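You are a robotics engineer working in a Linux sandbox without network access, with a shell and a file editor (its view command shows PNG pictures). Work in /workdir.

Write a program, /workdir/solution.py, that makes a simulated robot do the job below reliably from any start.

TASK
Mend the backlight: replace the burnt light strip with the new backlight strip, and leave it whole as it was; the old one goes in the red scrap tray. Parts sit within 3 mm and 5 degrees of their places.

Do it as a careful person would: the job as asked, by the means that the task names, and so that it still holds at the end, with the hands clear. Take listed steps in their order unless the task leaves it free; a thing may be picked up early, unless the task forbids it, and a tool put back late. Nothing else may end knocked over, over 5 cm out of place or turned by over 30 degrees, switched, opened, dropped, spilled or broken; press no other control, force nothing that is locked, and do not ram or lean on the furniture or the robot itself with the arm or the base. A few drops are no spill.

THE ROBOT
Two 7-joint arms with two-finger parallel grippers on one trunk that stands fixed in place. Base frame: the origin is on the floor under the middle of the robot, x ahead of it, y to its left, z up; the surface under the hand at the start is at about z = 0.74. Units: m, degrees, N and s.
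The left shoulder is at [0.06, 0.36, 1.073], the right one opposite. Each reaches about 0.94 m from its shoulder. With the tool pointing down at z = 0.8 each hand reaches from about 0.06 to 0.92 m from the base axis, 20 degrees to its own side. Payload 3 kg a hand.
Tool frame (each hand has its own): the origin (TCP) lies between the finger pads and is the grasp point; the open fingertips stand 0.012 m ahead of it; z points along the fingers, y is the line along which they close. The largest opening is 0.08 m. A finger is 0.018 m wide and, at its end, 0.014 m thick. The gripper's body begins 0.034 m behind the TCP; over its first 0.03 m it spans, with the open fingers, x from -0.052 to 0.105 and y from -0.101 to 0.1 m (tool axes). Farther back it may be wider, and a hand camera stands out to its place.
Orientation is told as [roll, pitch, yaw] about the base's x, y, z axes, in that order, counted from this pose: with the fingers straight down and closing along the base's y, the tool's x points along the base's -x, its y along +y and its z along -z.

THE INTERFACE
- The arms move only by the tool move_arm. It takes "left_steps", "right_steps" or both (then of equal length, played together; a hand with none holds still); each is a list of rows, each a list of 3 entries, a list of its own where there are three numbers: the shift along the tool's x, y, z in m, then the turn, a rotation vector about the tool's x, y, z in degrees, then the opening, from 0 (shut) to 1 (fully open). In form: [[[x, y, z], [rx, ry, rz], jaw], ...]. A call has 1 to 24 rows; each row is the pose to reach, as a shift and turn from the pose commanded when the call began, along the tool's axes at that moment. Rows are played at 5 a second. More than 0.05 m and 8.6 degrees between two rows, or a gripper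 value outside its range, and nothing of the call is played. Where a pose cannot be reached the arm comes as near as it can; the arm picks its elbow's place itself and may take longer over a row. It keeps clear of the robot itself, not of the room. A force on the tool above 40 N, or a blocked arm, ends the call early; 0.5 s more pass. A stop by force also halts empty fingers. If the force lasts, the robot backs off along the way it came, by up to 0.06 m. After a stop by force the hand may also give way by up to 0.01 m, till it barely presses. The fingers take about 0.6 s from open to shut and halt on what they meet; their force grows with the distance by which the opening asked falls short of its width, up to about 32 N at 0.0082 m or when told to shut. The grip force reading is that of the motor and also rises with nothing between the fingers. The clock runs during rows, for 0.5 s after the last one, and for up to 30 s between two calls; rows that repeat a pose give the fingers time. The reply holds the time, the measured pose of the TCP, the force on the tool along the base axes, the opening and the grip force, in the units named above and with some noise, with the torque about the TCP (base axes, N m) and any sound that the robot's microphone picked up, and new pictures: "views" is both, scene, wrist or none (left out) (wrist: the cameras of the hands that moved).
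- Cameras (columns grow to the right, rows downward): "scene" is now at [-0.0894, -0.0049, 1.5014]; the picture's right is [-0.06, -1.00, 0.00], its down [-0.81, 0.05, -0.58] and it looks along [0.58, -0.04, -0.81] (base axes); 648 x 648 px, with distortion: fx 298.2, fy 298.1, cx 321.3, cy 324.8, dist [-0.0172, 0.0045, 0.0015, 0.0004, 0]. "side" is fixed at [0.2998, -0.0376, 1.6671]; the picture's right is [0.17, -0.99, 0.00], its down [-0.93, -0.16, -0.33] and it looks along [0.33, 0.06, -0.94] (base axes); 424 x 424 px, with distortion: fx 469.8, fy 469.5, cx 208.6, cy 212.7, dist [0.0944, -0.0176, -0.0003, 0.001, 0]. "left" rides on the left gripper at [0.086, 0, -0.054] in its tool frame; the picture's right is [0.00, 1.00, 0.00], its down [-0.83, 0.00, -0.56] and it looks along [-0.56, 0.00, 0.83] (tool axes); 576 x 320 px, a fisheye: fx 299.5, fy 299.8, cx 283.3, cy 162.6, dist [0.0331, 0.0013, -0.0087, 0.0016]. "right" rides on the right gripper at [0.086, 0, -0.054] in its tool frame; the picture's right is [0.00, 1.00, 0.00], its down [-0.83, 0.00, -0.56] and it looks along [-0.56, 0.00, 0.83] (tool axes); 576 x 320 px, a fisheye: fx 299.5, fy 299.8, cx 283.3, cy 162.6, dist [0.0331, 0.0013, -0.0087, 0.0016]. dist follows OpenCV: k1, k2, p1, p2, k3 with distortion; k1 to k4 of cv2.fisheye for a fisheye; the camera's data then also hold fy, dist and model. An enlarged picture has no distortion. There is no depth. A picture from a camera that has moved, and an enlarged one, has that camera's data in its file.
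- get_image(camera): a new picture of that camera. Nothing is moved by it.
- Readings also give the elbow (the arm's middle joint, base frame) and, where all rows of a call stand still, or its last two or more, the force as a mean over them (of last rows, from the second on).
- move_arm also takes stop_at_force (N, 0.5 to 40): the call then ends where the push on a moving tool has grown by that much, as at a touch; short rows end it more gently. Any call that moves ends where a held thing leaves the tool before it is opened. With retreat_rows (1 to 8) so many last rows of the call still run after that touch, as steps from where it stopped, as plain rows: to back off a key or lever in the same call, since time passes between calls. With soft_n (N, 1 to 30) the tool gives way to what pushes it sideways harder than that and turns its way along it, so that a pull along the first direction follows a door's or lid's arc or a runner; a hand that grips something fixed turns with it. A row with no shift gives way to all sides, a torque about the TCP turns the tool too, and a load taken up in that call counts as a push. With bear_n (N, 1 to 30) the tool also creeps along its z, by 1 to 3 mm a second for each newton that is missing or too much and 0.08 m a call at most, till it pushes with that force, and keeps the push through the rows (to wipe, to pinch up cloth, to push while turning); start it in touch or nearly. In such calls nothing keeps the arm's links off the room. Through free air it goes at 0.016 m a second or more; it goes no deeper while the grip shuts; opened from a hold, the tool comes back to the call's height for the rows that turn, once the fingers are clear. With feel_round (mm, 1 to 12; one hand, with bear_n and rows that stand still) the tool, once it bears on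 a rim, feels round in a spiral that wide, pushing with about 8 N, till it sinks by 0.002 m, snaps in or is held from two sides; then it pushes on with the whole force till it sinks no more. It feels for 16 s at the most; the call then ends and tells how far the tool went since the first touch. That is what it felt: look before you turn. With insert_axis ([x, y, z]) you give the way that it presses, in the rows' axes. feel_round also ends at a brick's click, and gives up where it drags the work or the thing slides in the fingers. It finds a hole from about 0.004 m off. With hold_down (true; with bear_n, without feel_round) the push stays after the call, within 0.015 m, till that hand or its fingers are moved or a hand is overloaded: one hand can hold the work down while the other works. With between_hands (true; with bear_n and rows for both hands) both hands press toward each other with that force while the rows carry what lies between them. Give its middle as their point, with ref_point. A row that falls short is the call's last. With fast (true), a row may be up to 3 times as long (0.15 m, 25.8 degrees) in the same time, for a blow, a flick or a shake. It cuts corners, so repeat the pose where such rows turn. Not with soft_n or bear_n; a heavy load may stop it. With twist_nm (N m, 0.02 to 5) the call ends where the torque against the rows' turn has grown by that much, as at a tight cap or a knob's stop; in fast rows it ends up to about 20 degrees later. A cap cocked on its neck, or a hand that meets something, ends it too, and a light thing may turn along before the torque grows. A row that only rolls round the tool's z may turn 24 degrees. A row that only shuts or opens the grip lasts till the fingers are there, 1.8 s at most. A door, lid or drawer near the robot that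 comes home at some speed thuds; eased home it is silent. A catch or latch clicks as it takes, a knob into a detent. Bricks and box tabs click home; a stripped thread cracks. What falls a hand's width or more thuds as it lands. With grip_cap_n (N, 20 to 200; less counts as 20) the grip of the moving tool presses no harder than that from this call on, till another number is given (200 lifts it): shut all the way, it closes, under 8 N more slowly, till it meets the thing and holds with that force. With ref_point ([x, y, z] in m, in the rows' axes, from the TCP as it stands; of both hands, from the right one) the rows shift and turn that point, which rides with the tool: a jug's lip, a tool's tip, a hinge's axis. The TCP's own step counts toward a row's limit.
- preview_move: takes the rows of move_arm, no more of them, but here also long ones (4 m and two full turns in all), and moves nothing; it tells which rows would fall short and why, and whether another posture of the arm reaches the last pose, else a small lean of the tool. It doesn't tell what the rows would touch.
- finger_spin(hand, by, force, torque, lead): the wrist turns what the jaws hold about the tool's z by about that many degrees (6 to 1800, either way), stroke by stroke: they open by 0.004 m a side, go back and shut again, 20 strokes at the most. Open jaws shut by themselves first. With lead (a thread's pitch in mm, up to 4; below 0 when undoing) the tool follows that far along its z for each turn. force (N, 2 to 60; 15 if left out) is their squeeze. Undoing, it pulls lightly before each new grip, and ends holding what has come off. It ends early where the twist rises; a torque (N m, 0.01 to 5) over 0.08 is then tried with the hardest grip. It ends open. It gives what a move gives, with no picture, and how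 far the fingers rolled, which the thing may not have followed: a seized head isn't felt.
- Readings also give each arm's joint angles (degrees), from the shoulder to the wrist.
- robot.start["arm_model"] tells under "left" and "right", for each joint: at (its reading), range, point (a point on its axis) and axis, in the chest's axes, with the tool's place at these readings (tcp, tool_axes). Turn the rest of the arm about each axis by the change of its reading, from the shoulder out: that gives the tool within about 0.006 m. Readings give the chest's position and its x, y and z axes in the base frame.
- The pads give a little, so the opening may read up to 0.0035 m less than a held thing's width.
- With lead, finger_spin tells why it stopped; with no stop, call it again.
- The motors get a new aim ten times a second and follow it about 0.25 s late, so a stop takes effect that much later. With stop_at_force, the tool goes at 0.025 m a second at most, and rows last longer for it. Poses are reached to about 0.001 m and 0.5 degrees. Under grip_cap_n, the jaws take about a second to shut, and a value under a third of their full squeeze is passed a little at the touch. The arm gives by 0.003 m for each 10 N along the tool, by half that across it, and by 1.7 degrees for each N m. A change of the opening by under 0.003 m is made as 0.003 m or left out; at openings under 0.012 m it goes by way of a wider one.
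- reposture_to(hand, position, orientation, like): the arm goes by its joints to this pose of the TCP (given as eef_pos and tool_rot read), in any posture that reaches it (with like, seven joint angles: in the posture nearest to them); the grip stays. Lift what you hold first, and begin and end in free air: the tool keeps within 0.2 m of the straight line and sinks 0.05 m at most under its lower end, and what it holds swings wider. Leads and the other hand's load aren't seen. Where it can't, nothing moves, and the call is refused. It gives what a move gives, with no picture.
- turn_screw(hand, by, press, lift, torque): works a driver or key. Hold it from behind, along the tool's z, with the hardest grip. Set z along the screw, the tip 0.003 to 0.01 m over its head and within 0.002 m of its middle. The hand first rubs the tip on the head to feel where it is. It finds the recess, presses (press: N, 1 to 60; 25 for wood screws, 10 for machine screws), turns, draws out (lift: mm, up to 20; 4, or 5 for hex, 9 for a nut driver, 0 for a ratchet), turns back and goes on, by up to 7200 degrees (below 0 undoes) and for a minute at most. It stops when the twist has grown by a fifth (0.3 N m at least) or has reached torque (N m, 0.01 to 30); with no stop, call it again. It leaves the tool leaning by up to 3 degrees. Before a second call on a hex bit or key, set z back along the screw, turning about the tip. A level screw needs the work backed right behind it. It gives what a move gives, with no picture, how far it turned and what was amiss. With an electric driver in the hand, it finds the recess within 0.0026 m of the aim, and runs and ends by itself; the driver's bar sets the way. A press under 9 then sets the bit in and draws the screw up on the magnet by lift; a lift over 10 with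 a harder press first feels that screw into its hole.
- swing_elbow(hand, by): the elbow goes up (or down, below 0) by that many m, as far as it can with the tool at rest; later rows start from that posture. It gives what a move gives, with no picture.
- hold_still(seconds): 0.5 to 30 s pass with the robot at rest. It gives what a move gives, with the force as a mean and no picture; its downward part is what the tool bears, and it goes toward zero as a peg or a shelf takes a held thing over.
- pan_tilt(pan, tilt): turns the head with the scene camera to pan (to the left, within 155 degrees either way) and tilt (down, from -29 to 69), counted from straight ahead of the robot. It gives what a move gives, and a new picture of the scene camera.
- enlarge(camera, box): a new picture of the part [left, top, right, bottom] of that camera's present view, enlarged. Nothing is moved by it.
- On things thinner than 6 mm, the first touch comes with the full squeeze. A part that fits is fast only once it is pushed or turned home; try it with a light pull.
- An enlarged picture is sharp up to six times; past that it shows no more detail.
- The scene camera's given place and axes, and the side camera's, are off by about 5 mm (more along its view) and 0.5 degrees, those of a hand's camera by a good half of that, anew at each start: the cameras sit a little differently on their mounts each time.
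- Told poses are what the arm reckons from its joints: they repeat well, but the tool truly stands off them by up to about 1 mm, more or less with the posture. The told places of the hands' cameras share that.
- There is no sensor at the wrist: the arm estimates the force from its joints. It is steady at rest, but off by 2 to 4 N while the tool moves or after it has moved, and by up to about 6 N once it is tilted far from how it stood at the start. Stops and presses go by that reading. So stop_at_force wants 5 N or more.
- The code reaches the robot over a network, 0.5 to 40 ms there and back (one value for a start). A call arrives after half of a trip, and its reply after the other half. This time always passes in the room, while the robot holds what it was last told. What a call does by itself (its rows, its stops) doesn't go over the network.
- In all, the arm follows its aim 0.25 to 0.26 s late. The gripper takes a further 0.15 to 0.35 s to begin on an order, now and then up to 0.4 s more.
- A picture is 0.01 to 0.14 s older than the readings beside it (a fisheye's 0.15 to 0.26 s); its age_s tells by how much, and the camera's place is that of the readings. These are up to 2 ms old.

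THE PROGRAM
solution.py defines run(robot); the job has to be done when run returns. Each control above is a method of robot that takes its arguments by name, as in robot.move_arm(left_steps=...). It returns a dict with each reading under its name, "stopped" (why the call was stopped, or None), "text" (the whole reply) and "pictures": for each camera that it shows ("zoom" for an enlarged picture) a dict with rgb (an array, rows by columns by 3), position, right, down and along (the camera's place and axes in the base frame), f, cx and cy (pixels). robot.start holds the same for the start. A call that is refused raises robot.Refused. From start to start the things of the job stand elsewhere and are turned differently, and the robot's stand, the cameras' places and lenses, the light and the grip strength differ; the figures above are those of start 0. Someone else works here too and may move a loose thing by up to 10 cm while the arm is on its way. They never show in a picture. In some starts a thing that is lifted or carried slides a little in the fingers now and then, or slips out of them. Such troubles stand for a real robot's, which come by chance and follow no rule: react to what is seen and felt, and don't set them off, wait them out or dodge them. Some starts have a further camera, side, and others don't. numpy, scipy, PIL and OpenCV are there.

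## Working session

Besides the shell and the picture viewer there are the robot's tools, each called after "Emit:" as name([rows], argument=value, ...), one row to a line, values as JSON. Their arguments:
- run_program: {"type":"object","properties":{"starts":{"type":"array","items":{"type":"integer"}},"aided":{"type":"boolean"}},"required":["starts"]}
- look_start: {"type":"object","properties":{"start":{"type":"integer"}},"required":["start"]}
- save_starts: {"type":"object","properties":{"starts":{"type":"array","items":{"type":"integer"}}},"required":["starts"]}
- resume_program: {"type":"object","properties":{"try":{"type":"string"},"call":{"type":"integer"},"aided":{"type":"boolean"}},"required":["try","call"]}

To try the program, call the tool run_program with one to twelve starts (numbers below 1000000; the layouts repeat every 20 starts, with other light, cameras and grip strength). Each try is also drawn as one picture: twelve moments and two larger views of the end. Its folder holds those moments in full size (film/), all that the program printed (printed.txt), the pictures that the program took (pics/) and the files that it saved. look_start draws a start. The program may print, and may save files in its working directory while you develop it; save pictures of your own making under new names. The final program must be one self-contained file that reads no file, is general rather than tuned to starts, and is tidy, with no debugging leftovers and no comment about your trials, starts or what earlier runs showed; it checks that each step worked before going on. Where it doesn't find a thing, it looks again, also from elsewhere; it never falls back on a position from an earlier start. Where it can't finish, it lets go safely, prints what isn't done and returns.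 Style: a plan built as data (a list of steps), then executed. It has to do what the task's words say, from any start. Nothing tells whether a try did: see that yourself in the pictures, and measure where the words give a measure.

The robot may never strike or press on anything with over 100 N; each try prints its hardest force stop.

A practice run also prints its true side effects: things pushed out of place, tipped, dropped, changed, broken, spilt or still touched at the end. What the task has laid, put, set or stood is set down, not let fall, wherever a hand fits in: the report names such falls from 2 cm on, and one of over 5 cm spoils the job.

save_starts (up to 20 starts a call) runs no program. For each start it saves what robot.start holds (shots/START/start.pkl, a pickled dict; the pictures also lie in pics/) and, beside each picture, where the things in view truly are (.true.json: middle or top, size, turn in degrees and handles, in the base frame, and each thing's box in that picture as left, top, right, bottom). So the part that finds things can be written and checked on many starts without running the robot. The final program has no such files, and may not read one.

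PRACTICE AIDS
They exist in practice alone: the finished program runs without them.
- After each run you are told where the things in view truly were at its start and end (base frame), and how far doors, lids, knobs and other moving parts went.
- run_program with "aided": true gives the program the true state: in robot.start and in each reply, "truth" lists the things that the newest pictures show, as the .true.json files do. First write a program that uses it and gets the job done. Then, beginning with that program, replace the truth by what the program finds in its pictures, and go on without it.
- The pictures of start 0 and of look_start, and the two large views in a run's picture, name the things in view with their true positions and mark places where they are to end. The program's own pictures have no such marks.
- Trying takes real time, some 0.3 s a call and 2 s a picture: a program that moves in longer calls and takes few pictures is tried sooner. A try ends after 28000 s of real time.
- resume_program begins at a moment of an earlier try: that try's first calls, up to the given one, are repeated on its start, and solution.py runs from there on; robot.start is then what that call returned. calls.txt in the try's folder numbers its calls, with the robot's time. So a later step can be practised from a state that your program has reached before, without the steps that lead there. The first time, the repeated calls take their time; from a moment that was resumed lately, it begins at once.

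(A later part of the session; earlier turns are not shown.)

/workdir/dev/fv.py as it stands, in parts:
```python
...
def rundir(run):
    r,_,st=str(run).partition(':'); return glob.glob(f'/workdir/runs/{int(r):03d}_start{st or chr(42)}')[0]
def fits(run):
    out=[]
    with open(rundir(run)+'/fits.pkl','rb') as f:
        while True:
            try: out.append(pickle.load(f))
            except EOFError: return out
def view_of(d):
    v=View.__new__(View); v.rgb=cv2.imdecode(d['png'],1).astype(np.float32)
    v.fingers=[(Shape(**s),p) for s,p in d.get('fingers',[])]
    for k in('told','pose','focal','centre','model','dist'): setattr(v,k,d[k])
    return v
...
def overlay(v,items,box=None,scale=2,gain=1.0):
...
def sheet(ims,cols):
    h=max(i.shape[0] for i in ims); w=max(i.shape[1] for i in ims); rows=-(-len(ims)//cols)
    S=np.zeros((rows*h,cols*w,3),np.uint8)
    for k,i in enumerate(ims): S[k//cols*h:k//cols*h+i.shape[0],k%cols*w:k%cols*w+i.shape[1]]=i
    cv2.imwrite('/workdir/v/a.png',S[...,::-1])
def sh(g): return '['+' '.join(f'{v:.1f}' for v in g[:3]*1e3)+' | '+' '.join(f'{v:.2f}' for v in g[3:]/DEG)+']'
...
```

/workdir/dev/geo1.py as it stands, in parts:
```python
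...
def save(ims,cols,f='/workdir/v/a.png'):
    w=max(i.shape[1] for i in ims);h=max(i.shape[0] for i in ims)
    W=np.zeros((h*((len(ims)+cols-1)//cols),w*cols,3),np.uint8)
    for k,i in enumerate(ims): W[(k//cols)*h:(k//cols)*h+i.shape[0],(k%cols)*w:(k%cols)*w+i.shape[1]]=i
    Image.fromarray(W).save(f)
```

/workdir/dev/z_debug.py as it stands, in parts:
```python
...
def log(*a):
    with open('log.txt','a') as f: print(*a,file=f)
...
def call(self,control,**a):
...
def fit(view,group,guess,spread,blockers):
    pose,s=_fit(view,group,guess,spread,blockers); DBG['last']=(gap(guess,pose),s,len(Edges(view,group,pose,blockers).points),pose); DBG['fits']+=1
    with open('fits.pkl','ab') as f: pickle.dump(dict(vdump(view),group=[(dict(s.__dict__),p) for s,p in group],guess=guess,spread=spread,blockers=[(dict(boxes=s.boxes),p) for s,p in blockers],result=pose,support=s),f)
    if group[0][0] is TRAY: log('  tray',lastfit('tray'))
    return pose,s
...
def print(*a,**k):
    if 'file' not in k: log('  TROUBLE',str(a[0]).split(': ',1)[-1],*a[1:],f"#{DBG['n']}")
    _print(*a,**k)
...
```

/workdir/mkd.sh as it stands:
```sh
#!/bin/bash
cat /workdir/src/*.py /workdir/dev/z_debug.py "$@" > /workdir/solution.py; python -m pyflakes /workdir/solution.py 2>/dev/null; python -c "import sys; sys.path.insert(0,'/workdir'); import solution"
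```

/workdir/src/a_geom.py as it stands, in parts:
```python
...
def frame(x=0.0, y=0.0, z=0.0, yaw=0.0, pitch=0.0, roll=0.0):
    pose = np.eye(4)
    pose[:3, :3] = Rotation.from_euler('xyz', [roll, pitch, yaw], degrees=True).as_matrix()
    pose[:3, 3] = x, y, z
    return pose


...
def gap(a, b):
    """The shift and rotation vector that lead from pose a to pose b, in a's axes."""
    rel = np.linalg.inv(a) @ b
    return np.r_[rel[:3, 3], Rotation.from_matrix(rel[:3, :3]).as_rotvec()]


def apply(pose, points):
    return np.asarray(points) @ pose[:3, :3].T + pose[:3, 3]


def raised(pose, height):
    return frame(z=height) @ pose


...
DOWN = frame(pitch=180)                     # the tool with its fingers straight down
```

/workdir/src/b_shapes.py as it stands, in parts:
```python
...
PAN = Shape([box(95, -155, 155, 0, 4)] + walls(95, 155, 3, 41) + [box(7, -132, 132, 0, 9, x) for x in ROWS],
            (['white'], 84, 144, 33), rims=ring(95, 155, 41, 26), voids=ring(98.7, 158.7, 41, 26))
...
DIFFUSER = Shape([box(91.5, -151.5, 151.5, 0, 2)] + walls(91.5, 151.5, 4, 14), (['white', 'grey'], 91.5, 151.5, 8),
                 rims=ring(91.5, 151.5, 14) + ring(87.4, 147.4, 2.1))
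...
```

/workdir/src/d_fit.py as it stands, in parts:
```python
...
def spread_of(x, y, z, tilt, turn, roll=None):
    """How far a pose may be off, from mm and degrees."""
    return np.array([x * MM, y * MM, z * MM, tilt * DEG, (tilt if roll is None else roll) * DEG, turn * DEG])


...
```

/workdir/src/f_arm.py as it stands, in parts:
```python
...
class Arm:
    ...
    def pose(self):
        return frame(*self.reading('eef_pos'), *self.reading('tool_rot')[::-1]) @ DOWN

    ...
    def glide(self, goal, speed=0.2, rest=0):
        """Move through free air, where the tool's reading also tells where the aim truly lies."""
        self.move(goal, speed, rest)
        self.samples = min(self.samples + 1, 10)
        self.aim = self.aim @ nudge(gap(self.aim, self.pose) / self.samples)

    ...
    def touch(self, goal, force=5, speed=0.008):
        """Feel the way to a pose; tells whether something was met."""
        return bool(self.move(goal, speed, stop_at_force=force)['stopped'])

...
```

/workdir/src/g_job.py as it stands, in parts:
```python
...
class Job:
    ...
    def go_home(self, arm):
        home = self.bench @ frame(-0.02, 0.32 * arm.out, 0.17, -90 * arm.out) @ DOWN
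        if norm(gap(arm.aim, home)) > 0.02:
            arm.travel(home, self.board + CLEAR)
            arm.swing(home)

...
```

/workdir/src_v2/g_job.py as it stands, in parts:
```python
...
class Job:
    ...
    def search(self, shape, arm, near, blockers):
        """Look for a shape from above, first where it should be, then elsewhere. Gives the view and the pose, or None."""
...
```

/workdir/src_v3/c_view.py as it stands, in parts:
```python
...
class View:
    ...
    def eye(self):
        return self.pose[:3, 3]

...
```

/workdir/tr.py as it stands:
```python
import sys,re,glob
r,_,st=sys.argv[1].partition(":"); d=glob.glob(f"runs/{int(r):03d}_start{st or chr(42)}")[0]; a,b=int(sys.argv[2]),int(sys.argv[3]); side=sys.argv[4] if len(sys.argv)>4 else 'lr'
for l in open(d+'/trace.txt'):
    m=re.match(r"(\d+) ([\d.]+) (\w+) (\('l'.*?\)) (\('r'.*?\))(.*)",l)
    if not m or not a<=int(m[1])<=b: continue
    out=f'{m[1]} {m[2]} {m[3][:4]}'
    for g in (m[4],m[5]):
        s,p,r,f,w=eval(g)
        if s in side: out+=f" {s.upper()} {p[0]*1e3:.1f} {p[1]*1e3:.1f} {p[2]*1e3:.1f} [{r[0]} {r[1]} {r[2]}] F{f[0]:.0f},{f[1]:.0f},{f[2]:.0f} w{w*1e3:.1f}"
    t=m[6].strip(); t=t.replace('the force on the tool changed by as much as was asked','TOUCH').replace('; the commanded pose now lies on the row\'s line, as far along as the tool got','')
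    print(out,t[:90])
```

View /workdir/v/a.png

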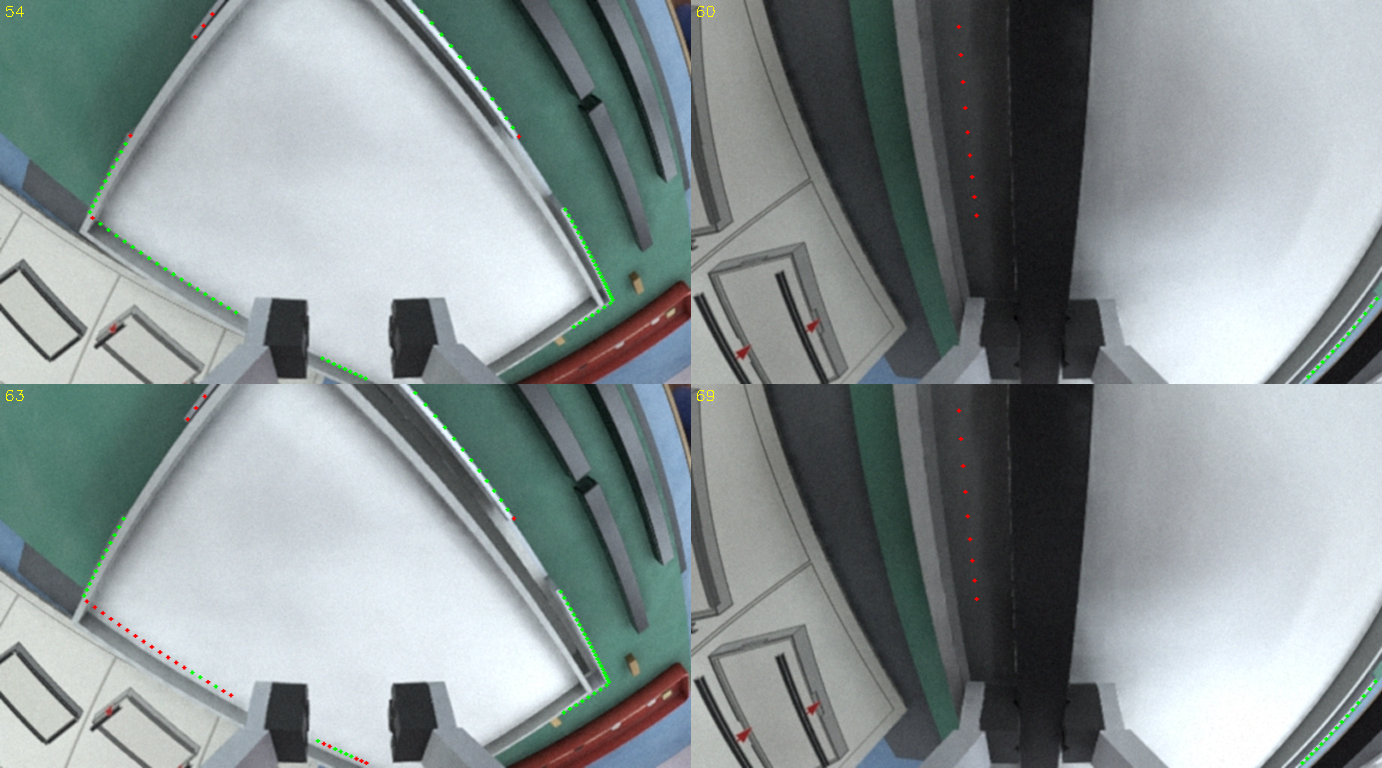

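```bash
cd /workdir && python tr.py 29:17 440 452 r | cut -c1-130; python tr.py 29:22 447 458 r | cut -c1-130; for d in runs/029_* runs/025_*; do echo $d $(grep "put_in diffuser" -A9 $d/log.txt | grep -E "touch|hold" | cut -c1-75 | tail -2); done
```

```text
440 601.6 move R 446.5 -355.8 842.0 [0.2 0.0 89.7] F-1,-0,-3 w3.6 [0.1482, 0.551, 1.3231] [0.144, -0.527, 1.3408]
441 602.7 hold R 446.6 -355.7 842.0 [0.2 0.0 89.7] F-1,-0,-3 w3.6 [0.1482, 0.551, 1.3231] [0.144, -0.527, 1.3408]
442 602.7 get_ R 446.6 -355.7 842.0 [0.2 0.0 89.7] F-1,-0,-3 w3.6 taken [0.1482, 0.551, 1.3231] [0.144, -0.527, 1.3408]
443 606.5 move R 409.0 -40.2 842.2 [-0.1 0.0 89.7] F-0,-1,-2 w3.6 [0.1482, 0.551, 1.3231] [0.2769, -0.392, 1.315]
444 607.6 hold R 409.0 -40.6 842.2 [-0.1 0.0 89.7] F-0,-1,-2 w3.6 [0.1482, 0.551, 1.3231] [0.277, -0.3929, 1.315]
445 607.6 get_ R 409.0 -40.6 842.2 [-0.1 0.0 89.7] F-0,-1,-2 w3.6 taken [0.1482, 0.551, 1.3231] [0.277, -0.3929, 1.315]
446 608.6 move R 408.6 -40.7 821.9 [-0.2 0.1 89.2] F-0,-1,-2 w3.6 [0.1482, 0.551, 1.3231] [0.289, -0.3861, 1.3051]
447 610.4 move R 409.1 -41.2 806.0 [-0.2 0.1 89.2] F-0,0,-1 w3.6 [0.1482, 0.551, 1.3231] [0.297, -0.3811, 1.2959]
448 614.0 move R 409.3 -40.5 790.2 [-0.9 -0.1 89.4] F-2,-1,2 w3.9 stopped in row 14 (right hand): TOUCH [0.1482, 0.551, 1.3231] [0
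449 614.8 move R 409.4 -40.5 790.7 [-0.5 -0.1 89.5] F-3,-0,2 w3.9 [0.1482, 0.551, 1.3231] [0.3051, -0.376, 1.2881]
450 616.1 move R 409.4 -40.4 790.2 [-0.1 -0.1 89.5] F-1,-1,2 w23.7 [0.1482, 0.551, 1.3231] [0.306, -0.3759, 1.287]
451 617.0 move R 409.1 -41.3 819.6 [0.0 -0.1 89.4] F-0,-0,-1 w23.9 [0.1482, 0.551, 1.3231] [0.2881, -0.3839, 1.305]
452 617.8 move R 408.7 -41.1 833.0 [0.0 -0.1 89.5] F-1,-0,-1 w23.9 [0.1482, 0.551, 1.3231] [0.2802, -0.3869, 1.3129]
447 602.9 hold R 447.6 -355.3 841.6 [0.1 -0.2 89.6] F-1,-1,-2 w3.5 [0.1469, 0.5511, 1.3229] [0.145, -0.5269, 1.341]
448 602.9 get_ R 447.6 -355.3 841.6 [0.1 -0.2 89.6] F-1,-1,-2 w3.5 taken [0.1469, 0.5511, 1.3229] [0.145, -0.5269, 1.341]
449 606.6 move R 410.4 -40.4 842.3 [0.1 -0.1 89.6] F0,-1,-1 w3.5 [0.1469, 0.5511, 1.3229] [0.2791, -0.394, 1.3129]
450 607.8 hold R 410.6 -40.5 842.3 [0.1 -0.2 89.6] F0,-0,-0 w3.5 [0.1469, 0.5511, 1.3229] [0.2791, -0.394, 1.3129]
451 607.8 get_ R 410.6 -40.5 842.3 [0.1 -0.2 89.6] F0,-0,-0 w3.5 taken [0.1469, 0.5511, 1.3229] [0.2791, -0.394, 1.3129]
452 608.9 move R 410.3 -40.4 822.6 [-0.1 -0.2 89.6] F1,-2,-1 w3.5 [0.1469, 0.5511, 1.3229] [0.2899, -0.3881, 1.3041]
453 610.6 move R 410.1 -40.7 806.5 [-0.1 -0.2 89.5] F-0,-0,-0 w3.5 [0.1469, 0.5511, 1.3229] [0.2978, -0.3832, 1.295]
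454 614.0 move R 410.4 -40.2 790.6 [-0.9 -0.2 89.5] F1,-1,1 w3.9 stopped in row 14 (right hand): TOUCH [0.1469, 0.5511, 1.3229] [0
455 614.7 move R 410.3 -40.1 791.2 [-0.5 -0.2 89.6] F0,-2,0 w3.9 [0.1469, 0.5511, 1.3229] [0.3061, -0.3769, 1.287]
456 616.5 move R 410.5 -40.2 790.7 [-0.1 -0.2 89.5] F1,-1,2 w23.8 [0.1469, 0.5511, 1.3229] [0.3071, -0.378, 1.2861]
457 617.4 move R 409.9 -40.6 820.1 [0.0 -0.2 89.6] F1,-0,0 w23.8 [0.1481, 0.551, 1.3232] [0.2891, -0.385, 1.304]
458 618.1 move R 409.9 -40.4 832.7 [0.0 -0.1 89.5] F2,0,1 w23.8 [0.147, 0.5511, 1.3229] [0.2809, -0.3869, 1.3121]
runs/029_start1 hold #459 f52 [0.0 0.1 -0.2 | 0.00 0.00 0.00] T(0,1,-3 yaw 0 tilt 1) w=3. touch [0.5 0.5 -0.1 | 0.00 -0.20 0.04] F=1
runs/029_start17 hold #445 f52 [0.0 -0.1 0.0 | 0.00 0.00 0.00] T(0,0,-2 yaw 0 tilt 1) w=3. touch [1.0 0.1 1.3 | 0.10 -0.90 -0.10] F=2
runs/029_start21 hold #457 f52 [0.0 -0.4 0.1 | 0.00 0.00 0.00] T(1,-0,-3 yaw 0 tilt 1) w=3 touch [-0.3 0.5 0.1 | 0.10 -0.30 0.06] F=-1
runs/029_start22 hold #451 f52 [0.0 -0.6 0.2 | 0.00 0.00 0.00] T(-0,-0,-3 yaw 0 tilt 1) w= touch [1.7 0.2 1.8 | 0.20 -0.90 -0.29] F=1
runs/029_start23 hold #506 f57 [0.0 0.3 -0.1 | 0.00 0.00 0.00] T(0,-2,-2 yaw 0 tilt 1) w=3 touch [0.1 0.3 0.2 | 0.10 -0.20 0.17] F=1
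runs/029_start24 hold #465 f52 [0.0 -0.5 -0.3 | 0.00 0.00 0.00] T(-0,0,-3 yaw 0 tilt 1) w= touch [0.2 0.3 0.3 | 0.00 -0.20 0.10] F=0
runs/029_start25 hold #450 f52 [0.0 -0.4 -0.4 | 0.00 0.00 0.00] T(-0,-0,-3 yaw 0 tilt 1) w touch [0.1 0.2 0.7 | -0.00 -0.20 -0.01] F=-1
runs/029_start26 hold #436 f52 [0.0 0.3 -0.1 | 0.00 0.00 0.00] T(0,-0,-3 yaw 0 tilt 1) w=3 touch [-0.5 0.6 -0.0 | 0.10 -0.10 0.22] F=-1
runs/029_start27
runs/029_start28 hold #459 f52 [0.0 0.4 -0.1 | 0.00 0.00 0.00] T(-1,-0,-4 yaw -0 tilt 1) w touch [-0.3 0.3 0.1 | -0.10 -0.40 0.31] F=2
runs/029_start29 hold #453 f52 [0.0 -0.3 0.0 | 0.00 0.00 0.00] T(1,-2,-3 yaw 0 tilt 1) w=3 touch [-0.1 0.1 0.5 | -0.00 -0.30 -0.18] F=2
runs/029_start30 hold #433 f52 [0.0 -0.8 -0.4 | 0.00 0.00 0.00] T(0,0,-3 yaw 0 tilt 1) w=3 touch [-0.2 0.8 0.2 | 0.10 -0.20 0.10] F=-0
runs/025_start0 hold T(0,1,-3 yaw 0 tilt 1) w=3.6 touch [-0.1 0.5 0.0 | 0.10 -0.20 0.11] F=-0
runs/025_start10 hold T(1,1,-3 yaw 0 tilt 1) w=3.6 touch [-0.3 -0.3 0.0 | 0.00 -0.30 0.02] F=1
runs/025_start11
runs/025_start13 hold T(-0,1,-3 yaw -0 tilt 1) w=3.6 touch [0.4 -0.2 0.4 | -0.10 -0.30 -0.03] F=2
runs/025_start15 hold T(0,0,-4 yaw 0 tilt 1) w=3.7 touch [-0.1 -0.6 0.1 | -0.20 0.00 -0.05] F=1
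runs/025_start16 hold T(0,0,-3 yaw 0 tilt 1) w=3.6 touch [0.1 0.4 0.1 | 0.10 -0.20 0.07] F=2
runs/025_start2 hold T(0,0,-3 yaw -0 tilt 1) w=3.5 touch [0.3 -0.0 0.6 | -0.10 -0.30 0.06] F=1
runs/025_start4 hold T(-1,0,-3 yaw -0 tilt 1) w=3.7 touch [-0.0 0.1 -0.5 | 0.10 -0.10 0.22] F=-1
runs/025_start5 hold T(-0,-0,-2 yaw -0 tilt 1) w=3.5 touch [0.3 0.4 1.2 | 0.10 -0.20 -0.03] F=1
runs/025_start8
```

```bash
cd /workdir && ls runs/029_start17; sed -n 446,449p runs/029_start17/calls.txt | cut -c1-600; cat tr.py; for d in runs/029_* runs/025_*; do n=$(grep "put_in diffuser" -A9 $d/log.txt | grep hold | tail -1 | sed 's/.*#\([0-9]*\).*/\1/'); r=$(echo $d | sed 's/runs\/0\([0-9]*\)_start/\1:/'); [ "$n" -gt 0 ] 2>/dev/null && { echo $r; python tr.py $r $((n+2)) $((n+5)) r | cut -c1-75; }; done
```

```text
calls.txt
film
film.png
fits.pkl
log.txt
pics
printed.txt
solution.py
spots.pkl
trace.txt
446 608.6 s move_arm
447 610.4 s move_arm
448 614.0 s move_arm
449 614.8 s move_arm
import sys,re,glob
r,_,st=sys.argv[1].partition(":"); d=glob.glob(f"runs/{int(r):03d}_start{st or chr(42)}")[0]; a,b=int(sys.argv[2]),int(sys.argv[3]); side=sys.argv[4] if len(sys.argv)>4 else 'lr'
for l in open(d+'/trace.txt'):
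    m=re.match(r"(\d+) ([\d.]+) (\w+) (\('l'.*?\)) (\('r'.*?\))(.*)",l)
    if not m or not a<=int(m[1])<=b: continue
    out=f'{m[1]} {m[2]} {m[3][:4]}'
    for g in (m[4],m[5]):
        s,p,r,f,w=eval(g)
        if s in side: out+=f" {s.upper()} {p[0]*1e3:.1f} {p[1]*1e3:.1f} {p[2]*1e3:.1f} [{r[0]} {r[1]} {r[2]}] F{f[0]:.0f},{f[1]:.0f},{f[2]:.0f} w{w*1e3:.1f}"
    t=m[6].strip(); t=t.replace('the force on the tool changed by as much as was asked','TOUCH').replace('; the commanded pose now lies on the row\'s line, as far along as the tool got','')
    print(out,t[:90])
29:1
461 609.8 move R 507.6 -90.8 806.5 [0.0 0.1 89.7] F-0,0,-2 w3.6 [0.2371, 0.
462 613.4 move R 508.1 -90.2 790.4 [-0.2 0.0 89.7] F-0,1,1 w3.6 stopped in 
463 614.1 move R 508.1 -90.2 790.4 [-0.2 0.0 89.7] F-0,0,-0 w3.6 [0.2371, 0
464 615.5 move R 508.0 -90.1 790.4 [-0.2 0.0 89.7] F-0,1,0 w23.7 [0.2371, 0
29:17
447 610.4 move R 409.1 -41.2 806.0 [-0.2 0.1 89.2] F-0,0,-1 w3.6 [0.1482, 0
448 614.0 move R 409.3 -40.5 790.2 [-0.9 -0.1 89.4] F-2,-1,2 w3.9 stopped i
449 614.8 move R 409.4 -40.5 790.7 [-0.5 -0.1 89.5] F-3,-0,2 w3.9 [0.1482, 
450 616.1 move R 409.4 -40.4 790.2 [-0.1 -0.1 89.5] F-1,-1,2 w23.7 [0.1482,
29:21
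459 610.6 move R 506.8 -90.7 806.0 [-0.2 0.0 89.9] F-0,2,-2 w3.6 [0.2379, 0
460 614.1 move R 507.0 -90.2 789.9 [-0.3 -0.1 89.8] F-1,1,-1 w3.6 stopped i
461 614.9 move R 507.0 -90.2 789.9 [-0.3 -0.1 89.8] F-1,1,-1 w3.6 [0.2379, 
462 616.0 move R 507.0 -90.2 789.9 [-0.3 -0.1 89.8] F-1,1,-1 w23.6 [0.2379,
29:22
453 610.6 move R 410.1 -40.7 806.5 [-0.1 -0.2 89.5] F-0,-0,-0 w3.5 [0.1469,
454 614.0 move R 410.4 -40.2 790.6 [-0.9 -0.2 89.5] F1,-1,1 w3.9 stopped in
455 614.7 move R 410.3 -40.1 791.2 [-0.5 -0.2 89.6] F0,-2,0 w3.9 [0.1469, 0
456 616.5 move R 410.5 -40.2 790.7 [-0.1 -0.2 89.5] F1,-1,2 w23.8 [0.1469, 
29:23
508 661.5 move R 558.3 -91.2 805.5 [-0.2 -0.1 89.9] F-2,0,-1 w3.6 [0.267, 0
509 664.9 move R 559.0 -91.2 789.7 [-0.2 -0.1 89.8] F-1,1,1 w3.6 stopped in
510 665.7 move R 559.0 -91.2 789.7 [-0.2 -0.1 89.8] F-1,1,1 w3.6 [0.267, 0.
511 667.0 move R 558.9 -91.1 789.7 [-0.1 -0.1 89.6] F-1,0,1 w23.6 [0.267, 0
29:24
467 611.7 move R 456.7 -141.1 806.5 [0.2 0.0 89.9] F-1,-0,-1 w3.6 [0.233, 0
468 615.3 move R 456.8 -140.7 790.9 [-0.2 0.0 89.9] F-0,-0,0 w3.6 stopped i
469 616.0 move R 456.8 -140.7 790.9 [-0.2 0.0 89.9] F-0,-0,0 w3.6 [0.233, 0
470 617.1 move R 456.7 -140.7 790.9 [-0.1 0.0 89.9] F-0,-1,0 w23.6 [0.233, 
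29:25
452 609.8 move R 459.6 -141.2 806.9 [0.0 0.0 89.7] F0,-2,-2 w3.5 [0.234, 0.
453 613.2 move R 459.7 -140.8 790.9 [-0.2 0.0 89.7] F-1,-0,-1 w3.5 stopped 
454 614.0 move R 459.7 -140.8 790.9 [-0.2 0.0 89.7] F-1,0,-1 w3.5 [0.234, 0
455 615.5 move R 459.7 -140.7 790.9 [-0.2 0.0 89.7] F-0,-0,-1 w23.4 [0.234,
29:26
438 577.7 move R 406.6 -41.3 806.4 [0.1 0.1 89.6] F0,-1,-1 w3.6 [0.1469, 0.
439 581.3 move R 406.6 -40.9 790.6 [-0.1 -0.1 89.7] F0,-2,-1 w3.6 stopped i
440 582.0 move R 406.6 -40.9 790.6 [-0.1 -0.1 89.7] F-0,-1,-1 w3.6 [0.1469,
441 583.3 move R 406.6 -40.9 790.6 [-0.1 -0.1 89.7] F0,-1,-1 w23.8 [0.1469,
29:28
461 607.2 move R 456.8 -140.9 807.1 [-0.1 0.1 90.0] F0,1,-1 w3.6 [0.2321, 0
462 610.6 move R 456.4 -140.7 790.5 [-0.4 0.1 90.0] F0,-2,2 w3.6 stopped in
463 611.3 move R 456.4 -140.7 790.5 [-0.4 0.1 90.0] F0,-2,2 w3.6 [0.2321, 0
464 612.6 move R 456.4 -140.6 790.5 [-0.1 0.1 89.7] F1,-0,2 w23.6 [0.2321, 
29:29
455 607.3 move R 457.7 -88.6 806.4 [0.0 0.0 89.9] F0,-0,-0 w3.6 [0.208, 0.5
456 610.9 move R 457.4 -88.5 790.4 [-0.3 0.0 89.9] F-1,-0,2 w3.6 stopped in
457 611.6 move R 457.4 -88.6 790.4 [-0.3 0.1 89.9] F-1,-0,1 w3.6 [0.208, 0.
458 612.9 move R 457.5 -88.6 790.4 [0.2 0.0 89.9] F-0,0,1 w23.6 [0.208, 0.5
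29:30
435 579.1 move R 456.3 -90.0 807.2 [0.1 -0.1 89.9] F-0,1,-1 w3.6 [0.2081, 0
436 582.7 move R 456.4 -90.1 791.0 [-0.2 -0.1 89.8] F-1,1,-0 w3.6 stopped i
437 583.4 move R 456.4 -90.1 791.0 [-0.2 -0.1 89.8] F-1,1,-1 w3.6 [0.2081, 
438 584.7 move R 456.4 -90.1 791.0 [-0.2 -0.1 89.8] F-1,1,-1 w23.6 [0.2081,
```

```bash
cd /workdir && cp -r src src_v4
cat dev/x_drop.py; cat dev/ed.py
cat > dev/x_probe.py <<'EOF'

def probe(self):
    arm=self.right
    self.go_home(self.left)
    arm.opening=0.0125
    for yaw,tilts in ((90,(0,15,20,25,30,-30,-38,-45,-52,-60)),):
      for t in tilts:
        base=self.bench@frame(-0.03,-0.33,0.0,yaw)@DOWN
        goal=base@frame(pitch=-t)
        try:
            arm.glide(raised(goal,0.09))
            arm.glide(raised(goal,0.06),0.1,rest=2)
            hit=arm.touch(raised(goal,0.005),6,0.015)
            log('PROBE',t,hit,round((arm.pose[2,3]-self.board)*1e3,1),'cam z',round((apply(arm.pose,[0.086,0,-0.054])[2]-self.board)*1e3))
            if t in (25,-52): self.link.call('get_image',camera='scene')
            arm.glide(raised(arm.aim,0.05))
        except Trouble as e: log('PROBE',t,e)
Job.plan=lambda self:[('s',self.survey),('c',self.calibrate_camera,self.right),('p',probe,self)]
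EOF
./mkd.sh dev/x_probe.py
```

```text
# experiment: let carried parts fall at random moments, go on after failed steps
ATTEMPTS=4
DROP=dict(p=0.55,seed=1,only=None)
_take=Job.take_along
def take_along(self,part,at):
    was=part.astray and part.trail is not None and DBG.get('dropped') is part
    _take(self,part,at)
    if 'rng' not in DBG: DBG['rng']=np.random.default_rng([DROP['seed'],int(abs(sum(self.link.robot.start['pictures']['scene']['position']))*1e6)])
    rng=DBG['rng']; DBG['plan']=None
    if DBG.get('dropped') is not part and rng.random()<DROP['p'] and (not DROP['only'] or any(k in part.name for k in DROP['only'])):
        DBG['plan']=[part,rng.choice(['up','across','down'],p=[.3,.55,.15]),rng.uniform(0.15,1)]
Job.take_along=take_along
_bring=Job.bring
def bring(self,part,pose,speed=0.1):
    arm=part.arm; goal=pose@inv(part.in_hand); d=(goal-arm.aim)[:3,3]; pl=DBG.get('plan')
    phase='across' if norm(d[:2])>0.03 else 'up' if d[2]>0.005 else 'down' if d[2]<-0.004 else None
    if not pl or pl[0] is not part or pl[1]!=phase: return _bring(self,part,pose,speed)
    DBG['plan']=None; DBG['dropped']=part
    way=gap(arm.aim,goal); count=int(np.ceil(max(norm(way[:3])*5/speed,norm(way[3:])/(8*DEG)))); k=int(np.ceil(count*pl[2]))
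    arm.origin=arm.aim
    rows=[[(way[:3]*min(i/count,1)).tolist(),(way[3:]*min(i/count,1)/DEG).tolist(),0 if i<k else (part.kind.width+.008)/.08] for i in range(1,k+3)]
    self.link.call('move_arm',**{arm.side+'_steps':rows[-24:] if len(rows)<=24 else rows[:21]+[r[:2]+[rows[-1][2]] for r in rows[21:24]]})
    self.link.call('move_arm',**{arm.side+'_steps':[[[0,0,0],[0,0,0],0]]*2})
    self.link.lose_aims()
    log('  DROP',part.name,phase,f'{pl[2]:.2f}',np.round((inv(self.bench)@self.place_of(part))[:3,3]*1e3).astype(int).tolist(),round(yaw_of(self.place_of(part))),f"#{DBG['n']}")
    raise Trouble('dropped')
Job.bring=bring
_co=Job.carry_out
def carry_out(self,name,action,*a):
    DBG['dropped']=None
    if not _co(self,name,action,*a):
        log('  GAVE UP',name); DBG['plan']=None
        DBG['gave']=DBG.get('gave',0)+1
        if DBG['gave']>1 or any(k in name for k in ('take off','find the','calib','let go')): return False
        _co(self,'let go',self.give_up)
    return True
Job.carry_out=carry_out

def print(*a,**k):
    if 'file' in k: return _print(*a,**k)
    log('  TROUBLE',str(a[0]).split(': ',1)[-1],*a[1:],f"#{DBG['n']}")
def sub(f,a,b):
    f='/workdir/src/'+f; s=open(f).read(); assert s.count(a)==1,(f,a[:60],s.count(a)); open(f,'w').write(s.replace(a,b))
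def between(f,a,b,new):
    """replace from the start of a up to (not including) b"""
    f='/workdir/src/'+f; s=open(f).read(); assert s.count(a)==1,(f,a,s.count(a)); i=s.index(a); j=s.index(b,i+1); open(f,'w').write(s[:i]+new+s[j:])
```

Emit:
run_program(starts=[1], aided=true)

```text
start 1: the program ran to its end; ended at 128 s after 69 calls; force stops 0; side effects: none; picture: runs/030_start1/film.png
truly, at the start (base frame, m): new backlight strip middle [0.567, 0.135, 0.763], turned 0.0 degrees; framed diffuser middle [0.597, -0.09, 0.782], turned -90.0 degrees; long rim bar middle [0.506, -0.09, 0.786], turned -90.0 degrees; long rim bar middle [0.688, -0.09, 0.786], turned -90.0 degrees; short rim bar middle [0.597, 0.061, 0.786], turned -90.0 degrees; short rim bar middle [0.597, -0.241, 0.786], turned -90.0 degrees; backlight scrap top [0.602, 0.211, 0.752], turned 88.0 degrees; red scrap tray middle [0.602, 0.211, 0.759], turned 88.0 degrees; repair board middle [0.567, -0.12, 0.749], turned -90.0 degrees; backlight pan middle [0.597, -0.09, 0.768], turned -90.0 degrees; yellow cloth middle [0.77, 0.484, 0.76], its own corners [[0.677, 0.553, 0.741], [0.712, 0.452, 0.741], [0.833, 0.389, 0.741], [0.763, 0.57, 0.758]], 22% lying open; leaflet middle [0.893, -0.078, 0.873], turned -95.0 degrees
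truly, at the end (base frame, m): new backlight strip middle [0.567, 0.135, 0.763], turned 0.0 degrees; framed diffuser middle [0.597, -0.09, 0.782], turned -90.0 degrees; long rim bar middle [0.506, -0.09, 0.786], turned -90.0 degrees; long rim bar middle [0.688, -0.09, 0.786], turned -90.0 degrees; short rim bar middle [0.597, 0.061, 0.786], turned -90.0 degrees; short rim bar middle [0.597, -0.241, 0.786], turned -90.0 degrees; backlight scrap top [0.602, 0.211, 0.752], turned 88.0 degrees; red scrap tray middle [0.602, 0.211, 0.759], turned 88.0 degrees; white lead plug middle [0.696, -0.643, 0.752], turned 0.0 degrees; repair board middle [0.567, -0.12, 0.749], turned -90.0 degrees; grey lead plug middle [0.683, -0.703, 0.752], turned -2.0 degrees; white lead middle [0.79, -0.643, 0.751]; backlight pan middle [0.597, -0.09, 0.768], turned -90.0 degrees; yellow cloth middle [0.77, 0.484, 0.76], its own corners [[0.677, 0.553, 0.741], [0.712, 0.452, 0.741], [0.833, 0.389, 0.741], [0.763, 0.57, 0.758]], 22% lying open; blue lead plug middle [0.653, -0.758, 0.752], turned -4.0 degrees; lead board middle [0.79, -0.698, 0.744], turned -90.0 degrees
```

```bash
cd /workdir && grep -E "PROBE|TROUB|CRASH" runs/030_start1/log.txt; ls runs/030_start1/pics | tail -5; python - <<'EOF'
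from PIL import Image
import glob
f=sorted(glob.glob('runs/030_start1/pics/*scene.png'))[-2:]
im=Image.new('RGB',(1296,648))
for i,x in enumerate(f): im.paste(Image.open(x).crop((200,100,648,548)).resize((648,648)),(648*i,0))
im.save('v/a.png')
EOF
```

```text
PROBE 0 True 12.0 cam z 66
PROBE 15 True 13.8 cam z 44
PROBE 20 True 14.1 cam z 35
PROBE 25 True 14.7 cam z 27
PROBE 30 True 14.4 cam z 18
PROBE -30 True 14.8 cam z 104
PROBE -38 True 14.8 cam z 110
PROBE -45 True 14.5 cam z 113
PROBE -52 True 14.2 cam z 115
PROBE -60 True 22.3 cam z 124
CRASH Traceback (most recent call last):
032_right.png
052_scene.json
052_scene.png
078_scene.json
078_scene.png
```

View /workdir/v/a.png

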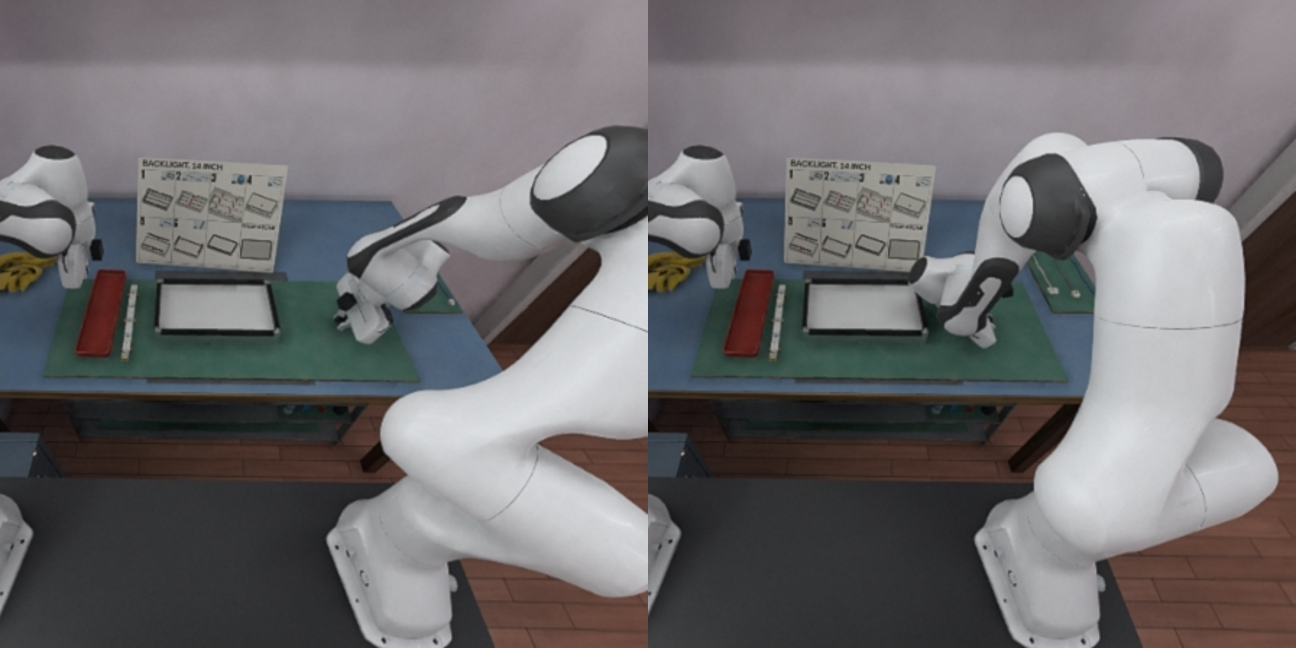

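```bash
cd /workdir && cat dev/fv.py; cat dev/hv.py; cat dev/geo1.py | head -30
```

```text
"""fv.py run f1 f2 ... : overlay of logged fits"""
import sys,glob,pickle,numpy as np,cv2
sys.path.insert(0,'/workdir/dev')
G={}
exec(''.join(open(f).read() for f in sorted(glob.glob('/workdir/src/*.py'))),G); globals().update(G)
def rundir(run):
    r,_,st=str(run).partition(':'); return glob.glob(f'/workdir/runs/{int(r):03d}_start{st or chr(42)}')[0]
def fits(run):
    out=[]
    with open(rundir(run)+'/fits.pkl','rb') as f:
        while True:
            try: out.append(pickle.load(f))
            except EOFError: return out
def view_of(d):
    v=View.__new__(View); v.rgb=cv2.imdecode(d['png'],1).astype(np.float32)
    v.fingers=[(Shape(**s),p) for s,p in d.get('fingers',[])]
    for k in('told','pose','focal','centre','model','dist'): setattr(v,k,d[k])
    return v
def group_of(d): return [(Shape(**s),p) for s,p in d['group']]
def blockers_of(d): return [(Shape(**s),p) for s,p in d['blockers']]
def overlay(v,items,box=None,scale=2,gain=1.0):
    im=np.clip(255*(v.rgb/255)**(1/gain),0,255).astype(np.uint8)
    if box is None: box=(0,0,im.shape[1],im.shape[0])
    im=cv2.resize(im[box[1]:box[3],box[0]:box[2]],None,fx=scale,fy=scale,interpolation=cv2.INTER_CUBIC)
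    for group,pose,bl in items:
        e=Edges(v,group,pose,bl); px=e.runs[:,4].copy(); e.match(1.5); ok=(e.weights>0.4)&(abs(e.misses(pose))<1)
        for p,o in zip(px,ok):
            q=((p-box[:2]+.5)*scale-.5)*16
            cv2.circle(im,(int(q[0]),int(q[1])),24,(0,255,0) if o else (255,0,0),-1,cv2.LINE_AA,4)
    return im
def sheet(ims,cols):
    h=max(i.shape[0] for i in ims); w=max(i.shape[1] for i in ims); rows=-(-len(ims)//cols)
    S=np.zeros((rows*h,cols*w,3),np.uint8)
    for k,i in enumerate(ims): S[k//cols*h:k//cols*h+i.shape[0],k%cols*w:k%cols*w+i.shape[1]]=i
    cv2.imwrite('/workdir/v/a.png',S[...,::-1])
def sh(g): return '['+' '.join(f'{v:.1f}' for v in g[:3]*1e3)+' | '+' '.join(f'{v:.2f}' for v in g[3:]/DEG)+']'
if __name__=='__main__':
    F=fits(sys.argv[1]); ims=[]; box=None; scale=1.2; cols=2; gain=1
    for a in sys.argv[2:]:
        if '=' in a: exec(a); continue
        ds=[F[int(k)] for k in a.split('+')]
        im=overlay(view_of(ds[0]),[(group_of(d),d['result'],blockers_of(d)) for d in ds],box,scale,gain)
        cv2.putText(im,a,(4,16),0,.5,(255,255,0),1); ims.append(im)
    sheet(ims,cols)
"""views of held parts rebuilt from a try's pictures"""
import sys,re,json,ast; sys.path.insert(0,'/workdir/dev')
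from fv import *
from geo1 import loadpic
def trace(run):
    T={}
    for l in open(rundir(run)+'/trace.txt'):
        m=re.findall(r"\('([lr])', (\[.*?\]), (\[.*?\]), (\[.*?\]), ([-\d.e]+)\)",l)
        T[int(l.split()[0])]={s:(frame(*ast.literal_eval(p),*ast.literal_eval(r)[::-1])@DOWN,float(w)) for s,p,r,f,w in m}
    return T
class Run:
    def __init__(s,run): s.run=run; s.T=trace(run); s.F=fits(run); s.d=rundir(run); s.P=dict(zip([int(l.split()[0]) for l in open(s.d+'/trace.txt') if ' get_image ' in l],[f for f in sorted(glob.glob(s.d+'/pics/*t.png'),key=lambda f:int(f.split('/')[-1].split('_')[0])) if '/000_' not in f]))
    def pic(s,n):
        f=s.P[n]; return loadpic(f),'l' if 'left' in f else 'r'
    def view(s,n):
        p,side=s.pic(n); tool,w=s.T[n][side]
        ref=[d for d in s.F[12:] if s.pic(d['n'])[1]==side][0]; q,_=s.pic(ref['n'])
        mount=inv(camera_frame(q,s.T[ref['n']][side][0][:3,3]))@ref['pose']
        class A: width=w; pose=tool
        return View(p,camera_frame(p,tool[:3,3])@mount,[Arm.fingers(A)]),tool
    def pan(s,n): return level([d for d in s.F if d['n']<=n and len(d['group'][0][0]['voids']) and d['support']>.7][-1]['result'])
import sys,json,glob,os; sys.path.insert(0,'/workdir')
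import numpy as np, cv2
from PIL import Image
def loadpic(f):
    j=json.load(open(f.replace('.png','.json'))); j['rgb']=np.array(Image.open(f).convert('RGB')); return j
def src(*names):
    g={}
    exec(compile(''.join(open(f).read() for f in sorted(glob.glob('/workdir/src/*.py')) if not names or os.path.basename(f)[0] in names),'src','exec'),g); return g
def rect(G,v,org,ex,ey,w,h,res=0.0001,tick=0.001,gain=1.0):
    """plane picture: origin org, axes ex (right), ey (down)"""
    a=np.arange(int(w/res))*res; b=np.arange(int(h/res))*res
    P=np.array(org)+a[None,:,None]*np.array(ex)+b[:,None,None]*np.array(ey)
    uv=v.project(P); im=G['sample'](v.rgb,uv); im[~v.shows(uv)]=0
    im=np.clip(255*(np.clip(im,0,255)/255*gain)**0.8,0,255).astype(np.uint8).copy()
    for k in range(int(w/tick)+1):
        x=int(round(k*tick/res)); cv2.line(im,(x,0),(x,14 if k%5==0 else 6),(255,255,0))
        if k%5==0: cv2.putText(im,str(round(k*tick*1000)),(x+2,26),0,0.4,(255,255,0))
    for k in range(int(h/tick)+1):
        y=int(round(k*tick/res)); cv2.line(im,(0,y),(14 if k%5==0 else 6,y),(255,255,0))
        if k%5==0: cv2.putText(im,str(round(k*tick*1000)),(16,y+4),0,0.4,(255,255,0))
    return im
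def save(ims,cols,f='/workdir/v/a.png'):
    w=max(i.shape[1] for i in ims);h=max(i.shape[0] for i in ims)
    W=np.zeros((h*((len(ims)+cols-1)//cols),w*cols,3),np.uint8)
    for k,i in enumerate(ims): W[(k//cols)*h:(k//cols)*h+i.shape[0],(k%cols)*w:(k%cols)*w+i.shape[1]]=i
    Image.fromarray(W).save(f)
```

```bash
cd /workdir && cat > dev/t30.py <<'EOF'
import sys,re; sys.path.insert(0,'/workdir/dev')
from fv import *
ims=[]
for run in ['29:17','29:22','29:1','29:21','29:23','29:24','29:25','29:26','29:28','29:29','29:30']:
    L=open(rundir(run)+'/log.txt').read()
    k0=int(re.search(r'put_in diffuser.*?pan r #\d+ f(\d+)',L,re.S)[1]); k=int(re.search(r'put_in far rim.*?pan r #\d+ f(\d+)',L,re.S)[1])
    F=fits(run); d=F[k]; v=view_of(d); pan=d['guess']; seat=pan@frame(z=0.027)
    out=run
    for sp in (spread_of(1,1,0.3,0.1,0.3),):
        p,s=fit(v,[(DIFFUSER,np.eye(4))],seat,sp,[(PAN,pan)]); out+=f' {sh(gap(seat,p))} s={s:.2f}'
    print(out)
    if run in('29:17','29:22','29:1','29:21'): ims.append(overlay(v,[([(DIFFUSER,np.eye(4))],p,[(PAN,pan)])],None,1.2))
sheet(ims,2)
EOF
python dev/t30.py
```

```text
29:17 [3.4 1.4 -0.3 | 0.17 0.21 -0.12] s=0.45
29:22 [0.0 -0.4 1.7 | 0.09 -0.10 -0.16] s=0.44
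29:1 [0.1 0.5 -0.2 | 0.06 0.03 -0.05] s=0.66
29:21 [-0.4 0.8 -0.1 | 0.07 0.02 0.00] s=0.62
29:23 [-0.2 0.3 0.2 | 0.16 0.02 -0.01] s=0.63
29:24 [0.0 0.6 -0.0 | -0.01 -0.03 0.01] s=0.66
29:25 [0.2 0.5 0.0 | 0.05 -0.04 -0.08] s=0.63
29:26 [-0.5 0.5 -0.4 | 0.07 0.02 -0.03] s=0.64
29:28 [-0.4 -0.1 -0.2 | 0.10 0.03 -0.00] s=0.67
29:29 [-0.2 0.1 0.3 | -0.01 -0.08 -0.18] s=0.62
29:30 [-0.3 1.0 -0.3 | 0.04 0.02 0.11] s=0.59
```

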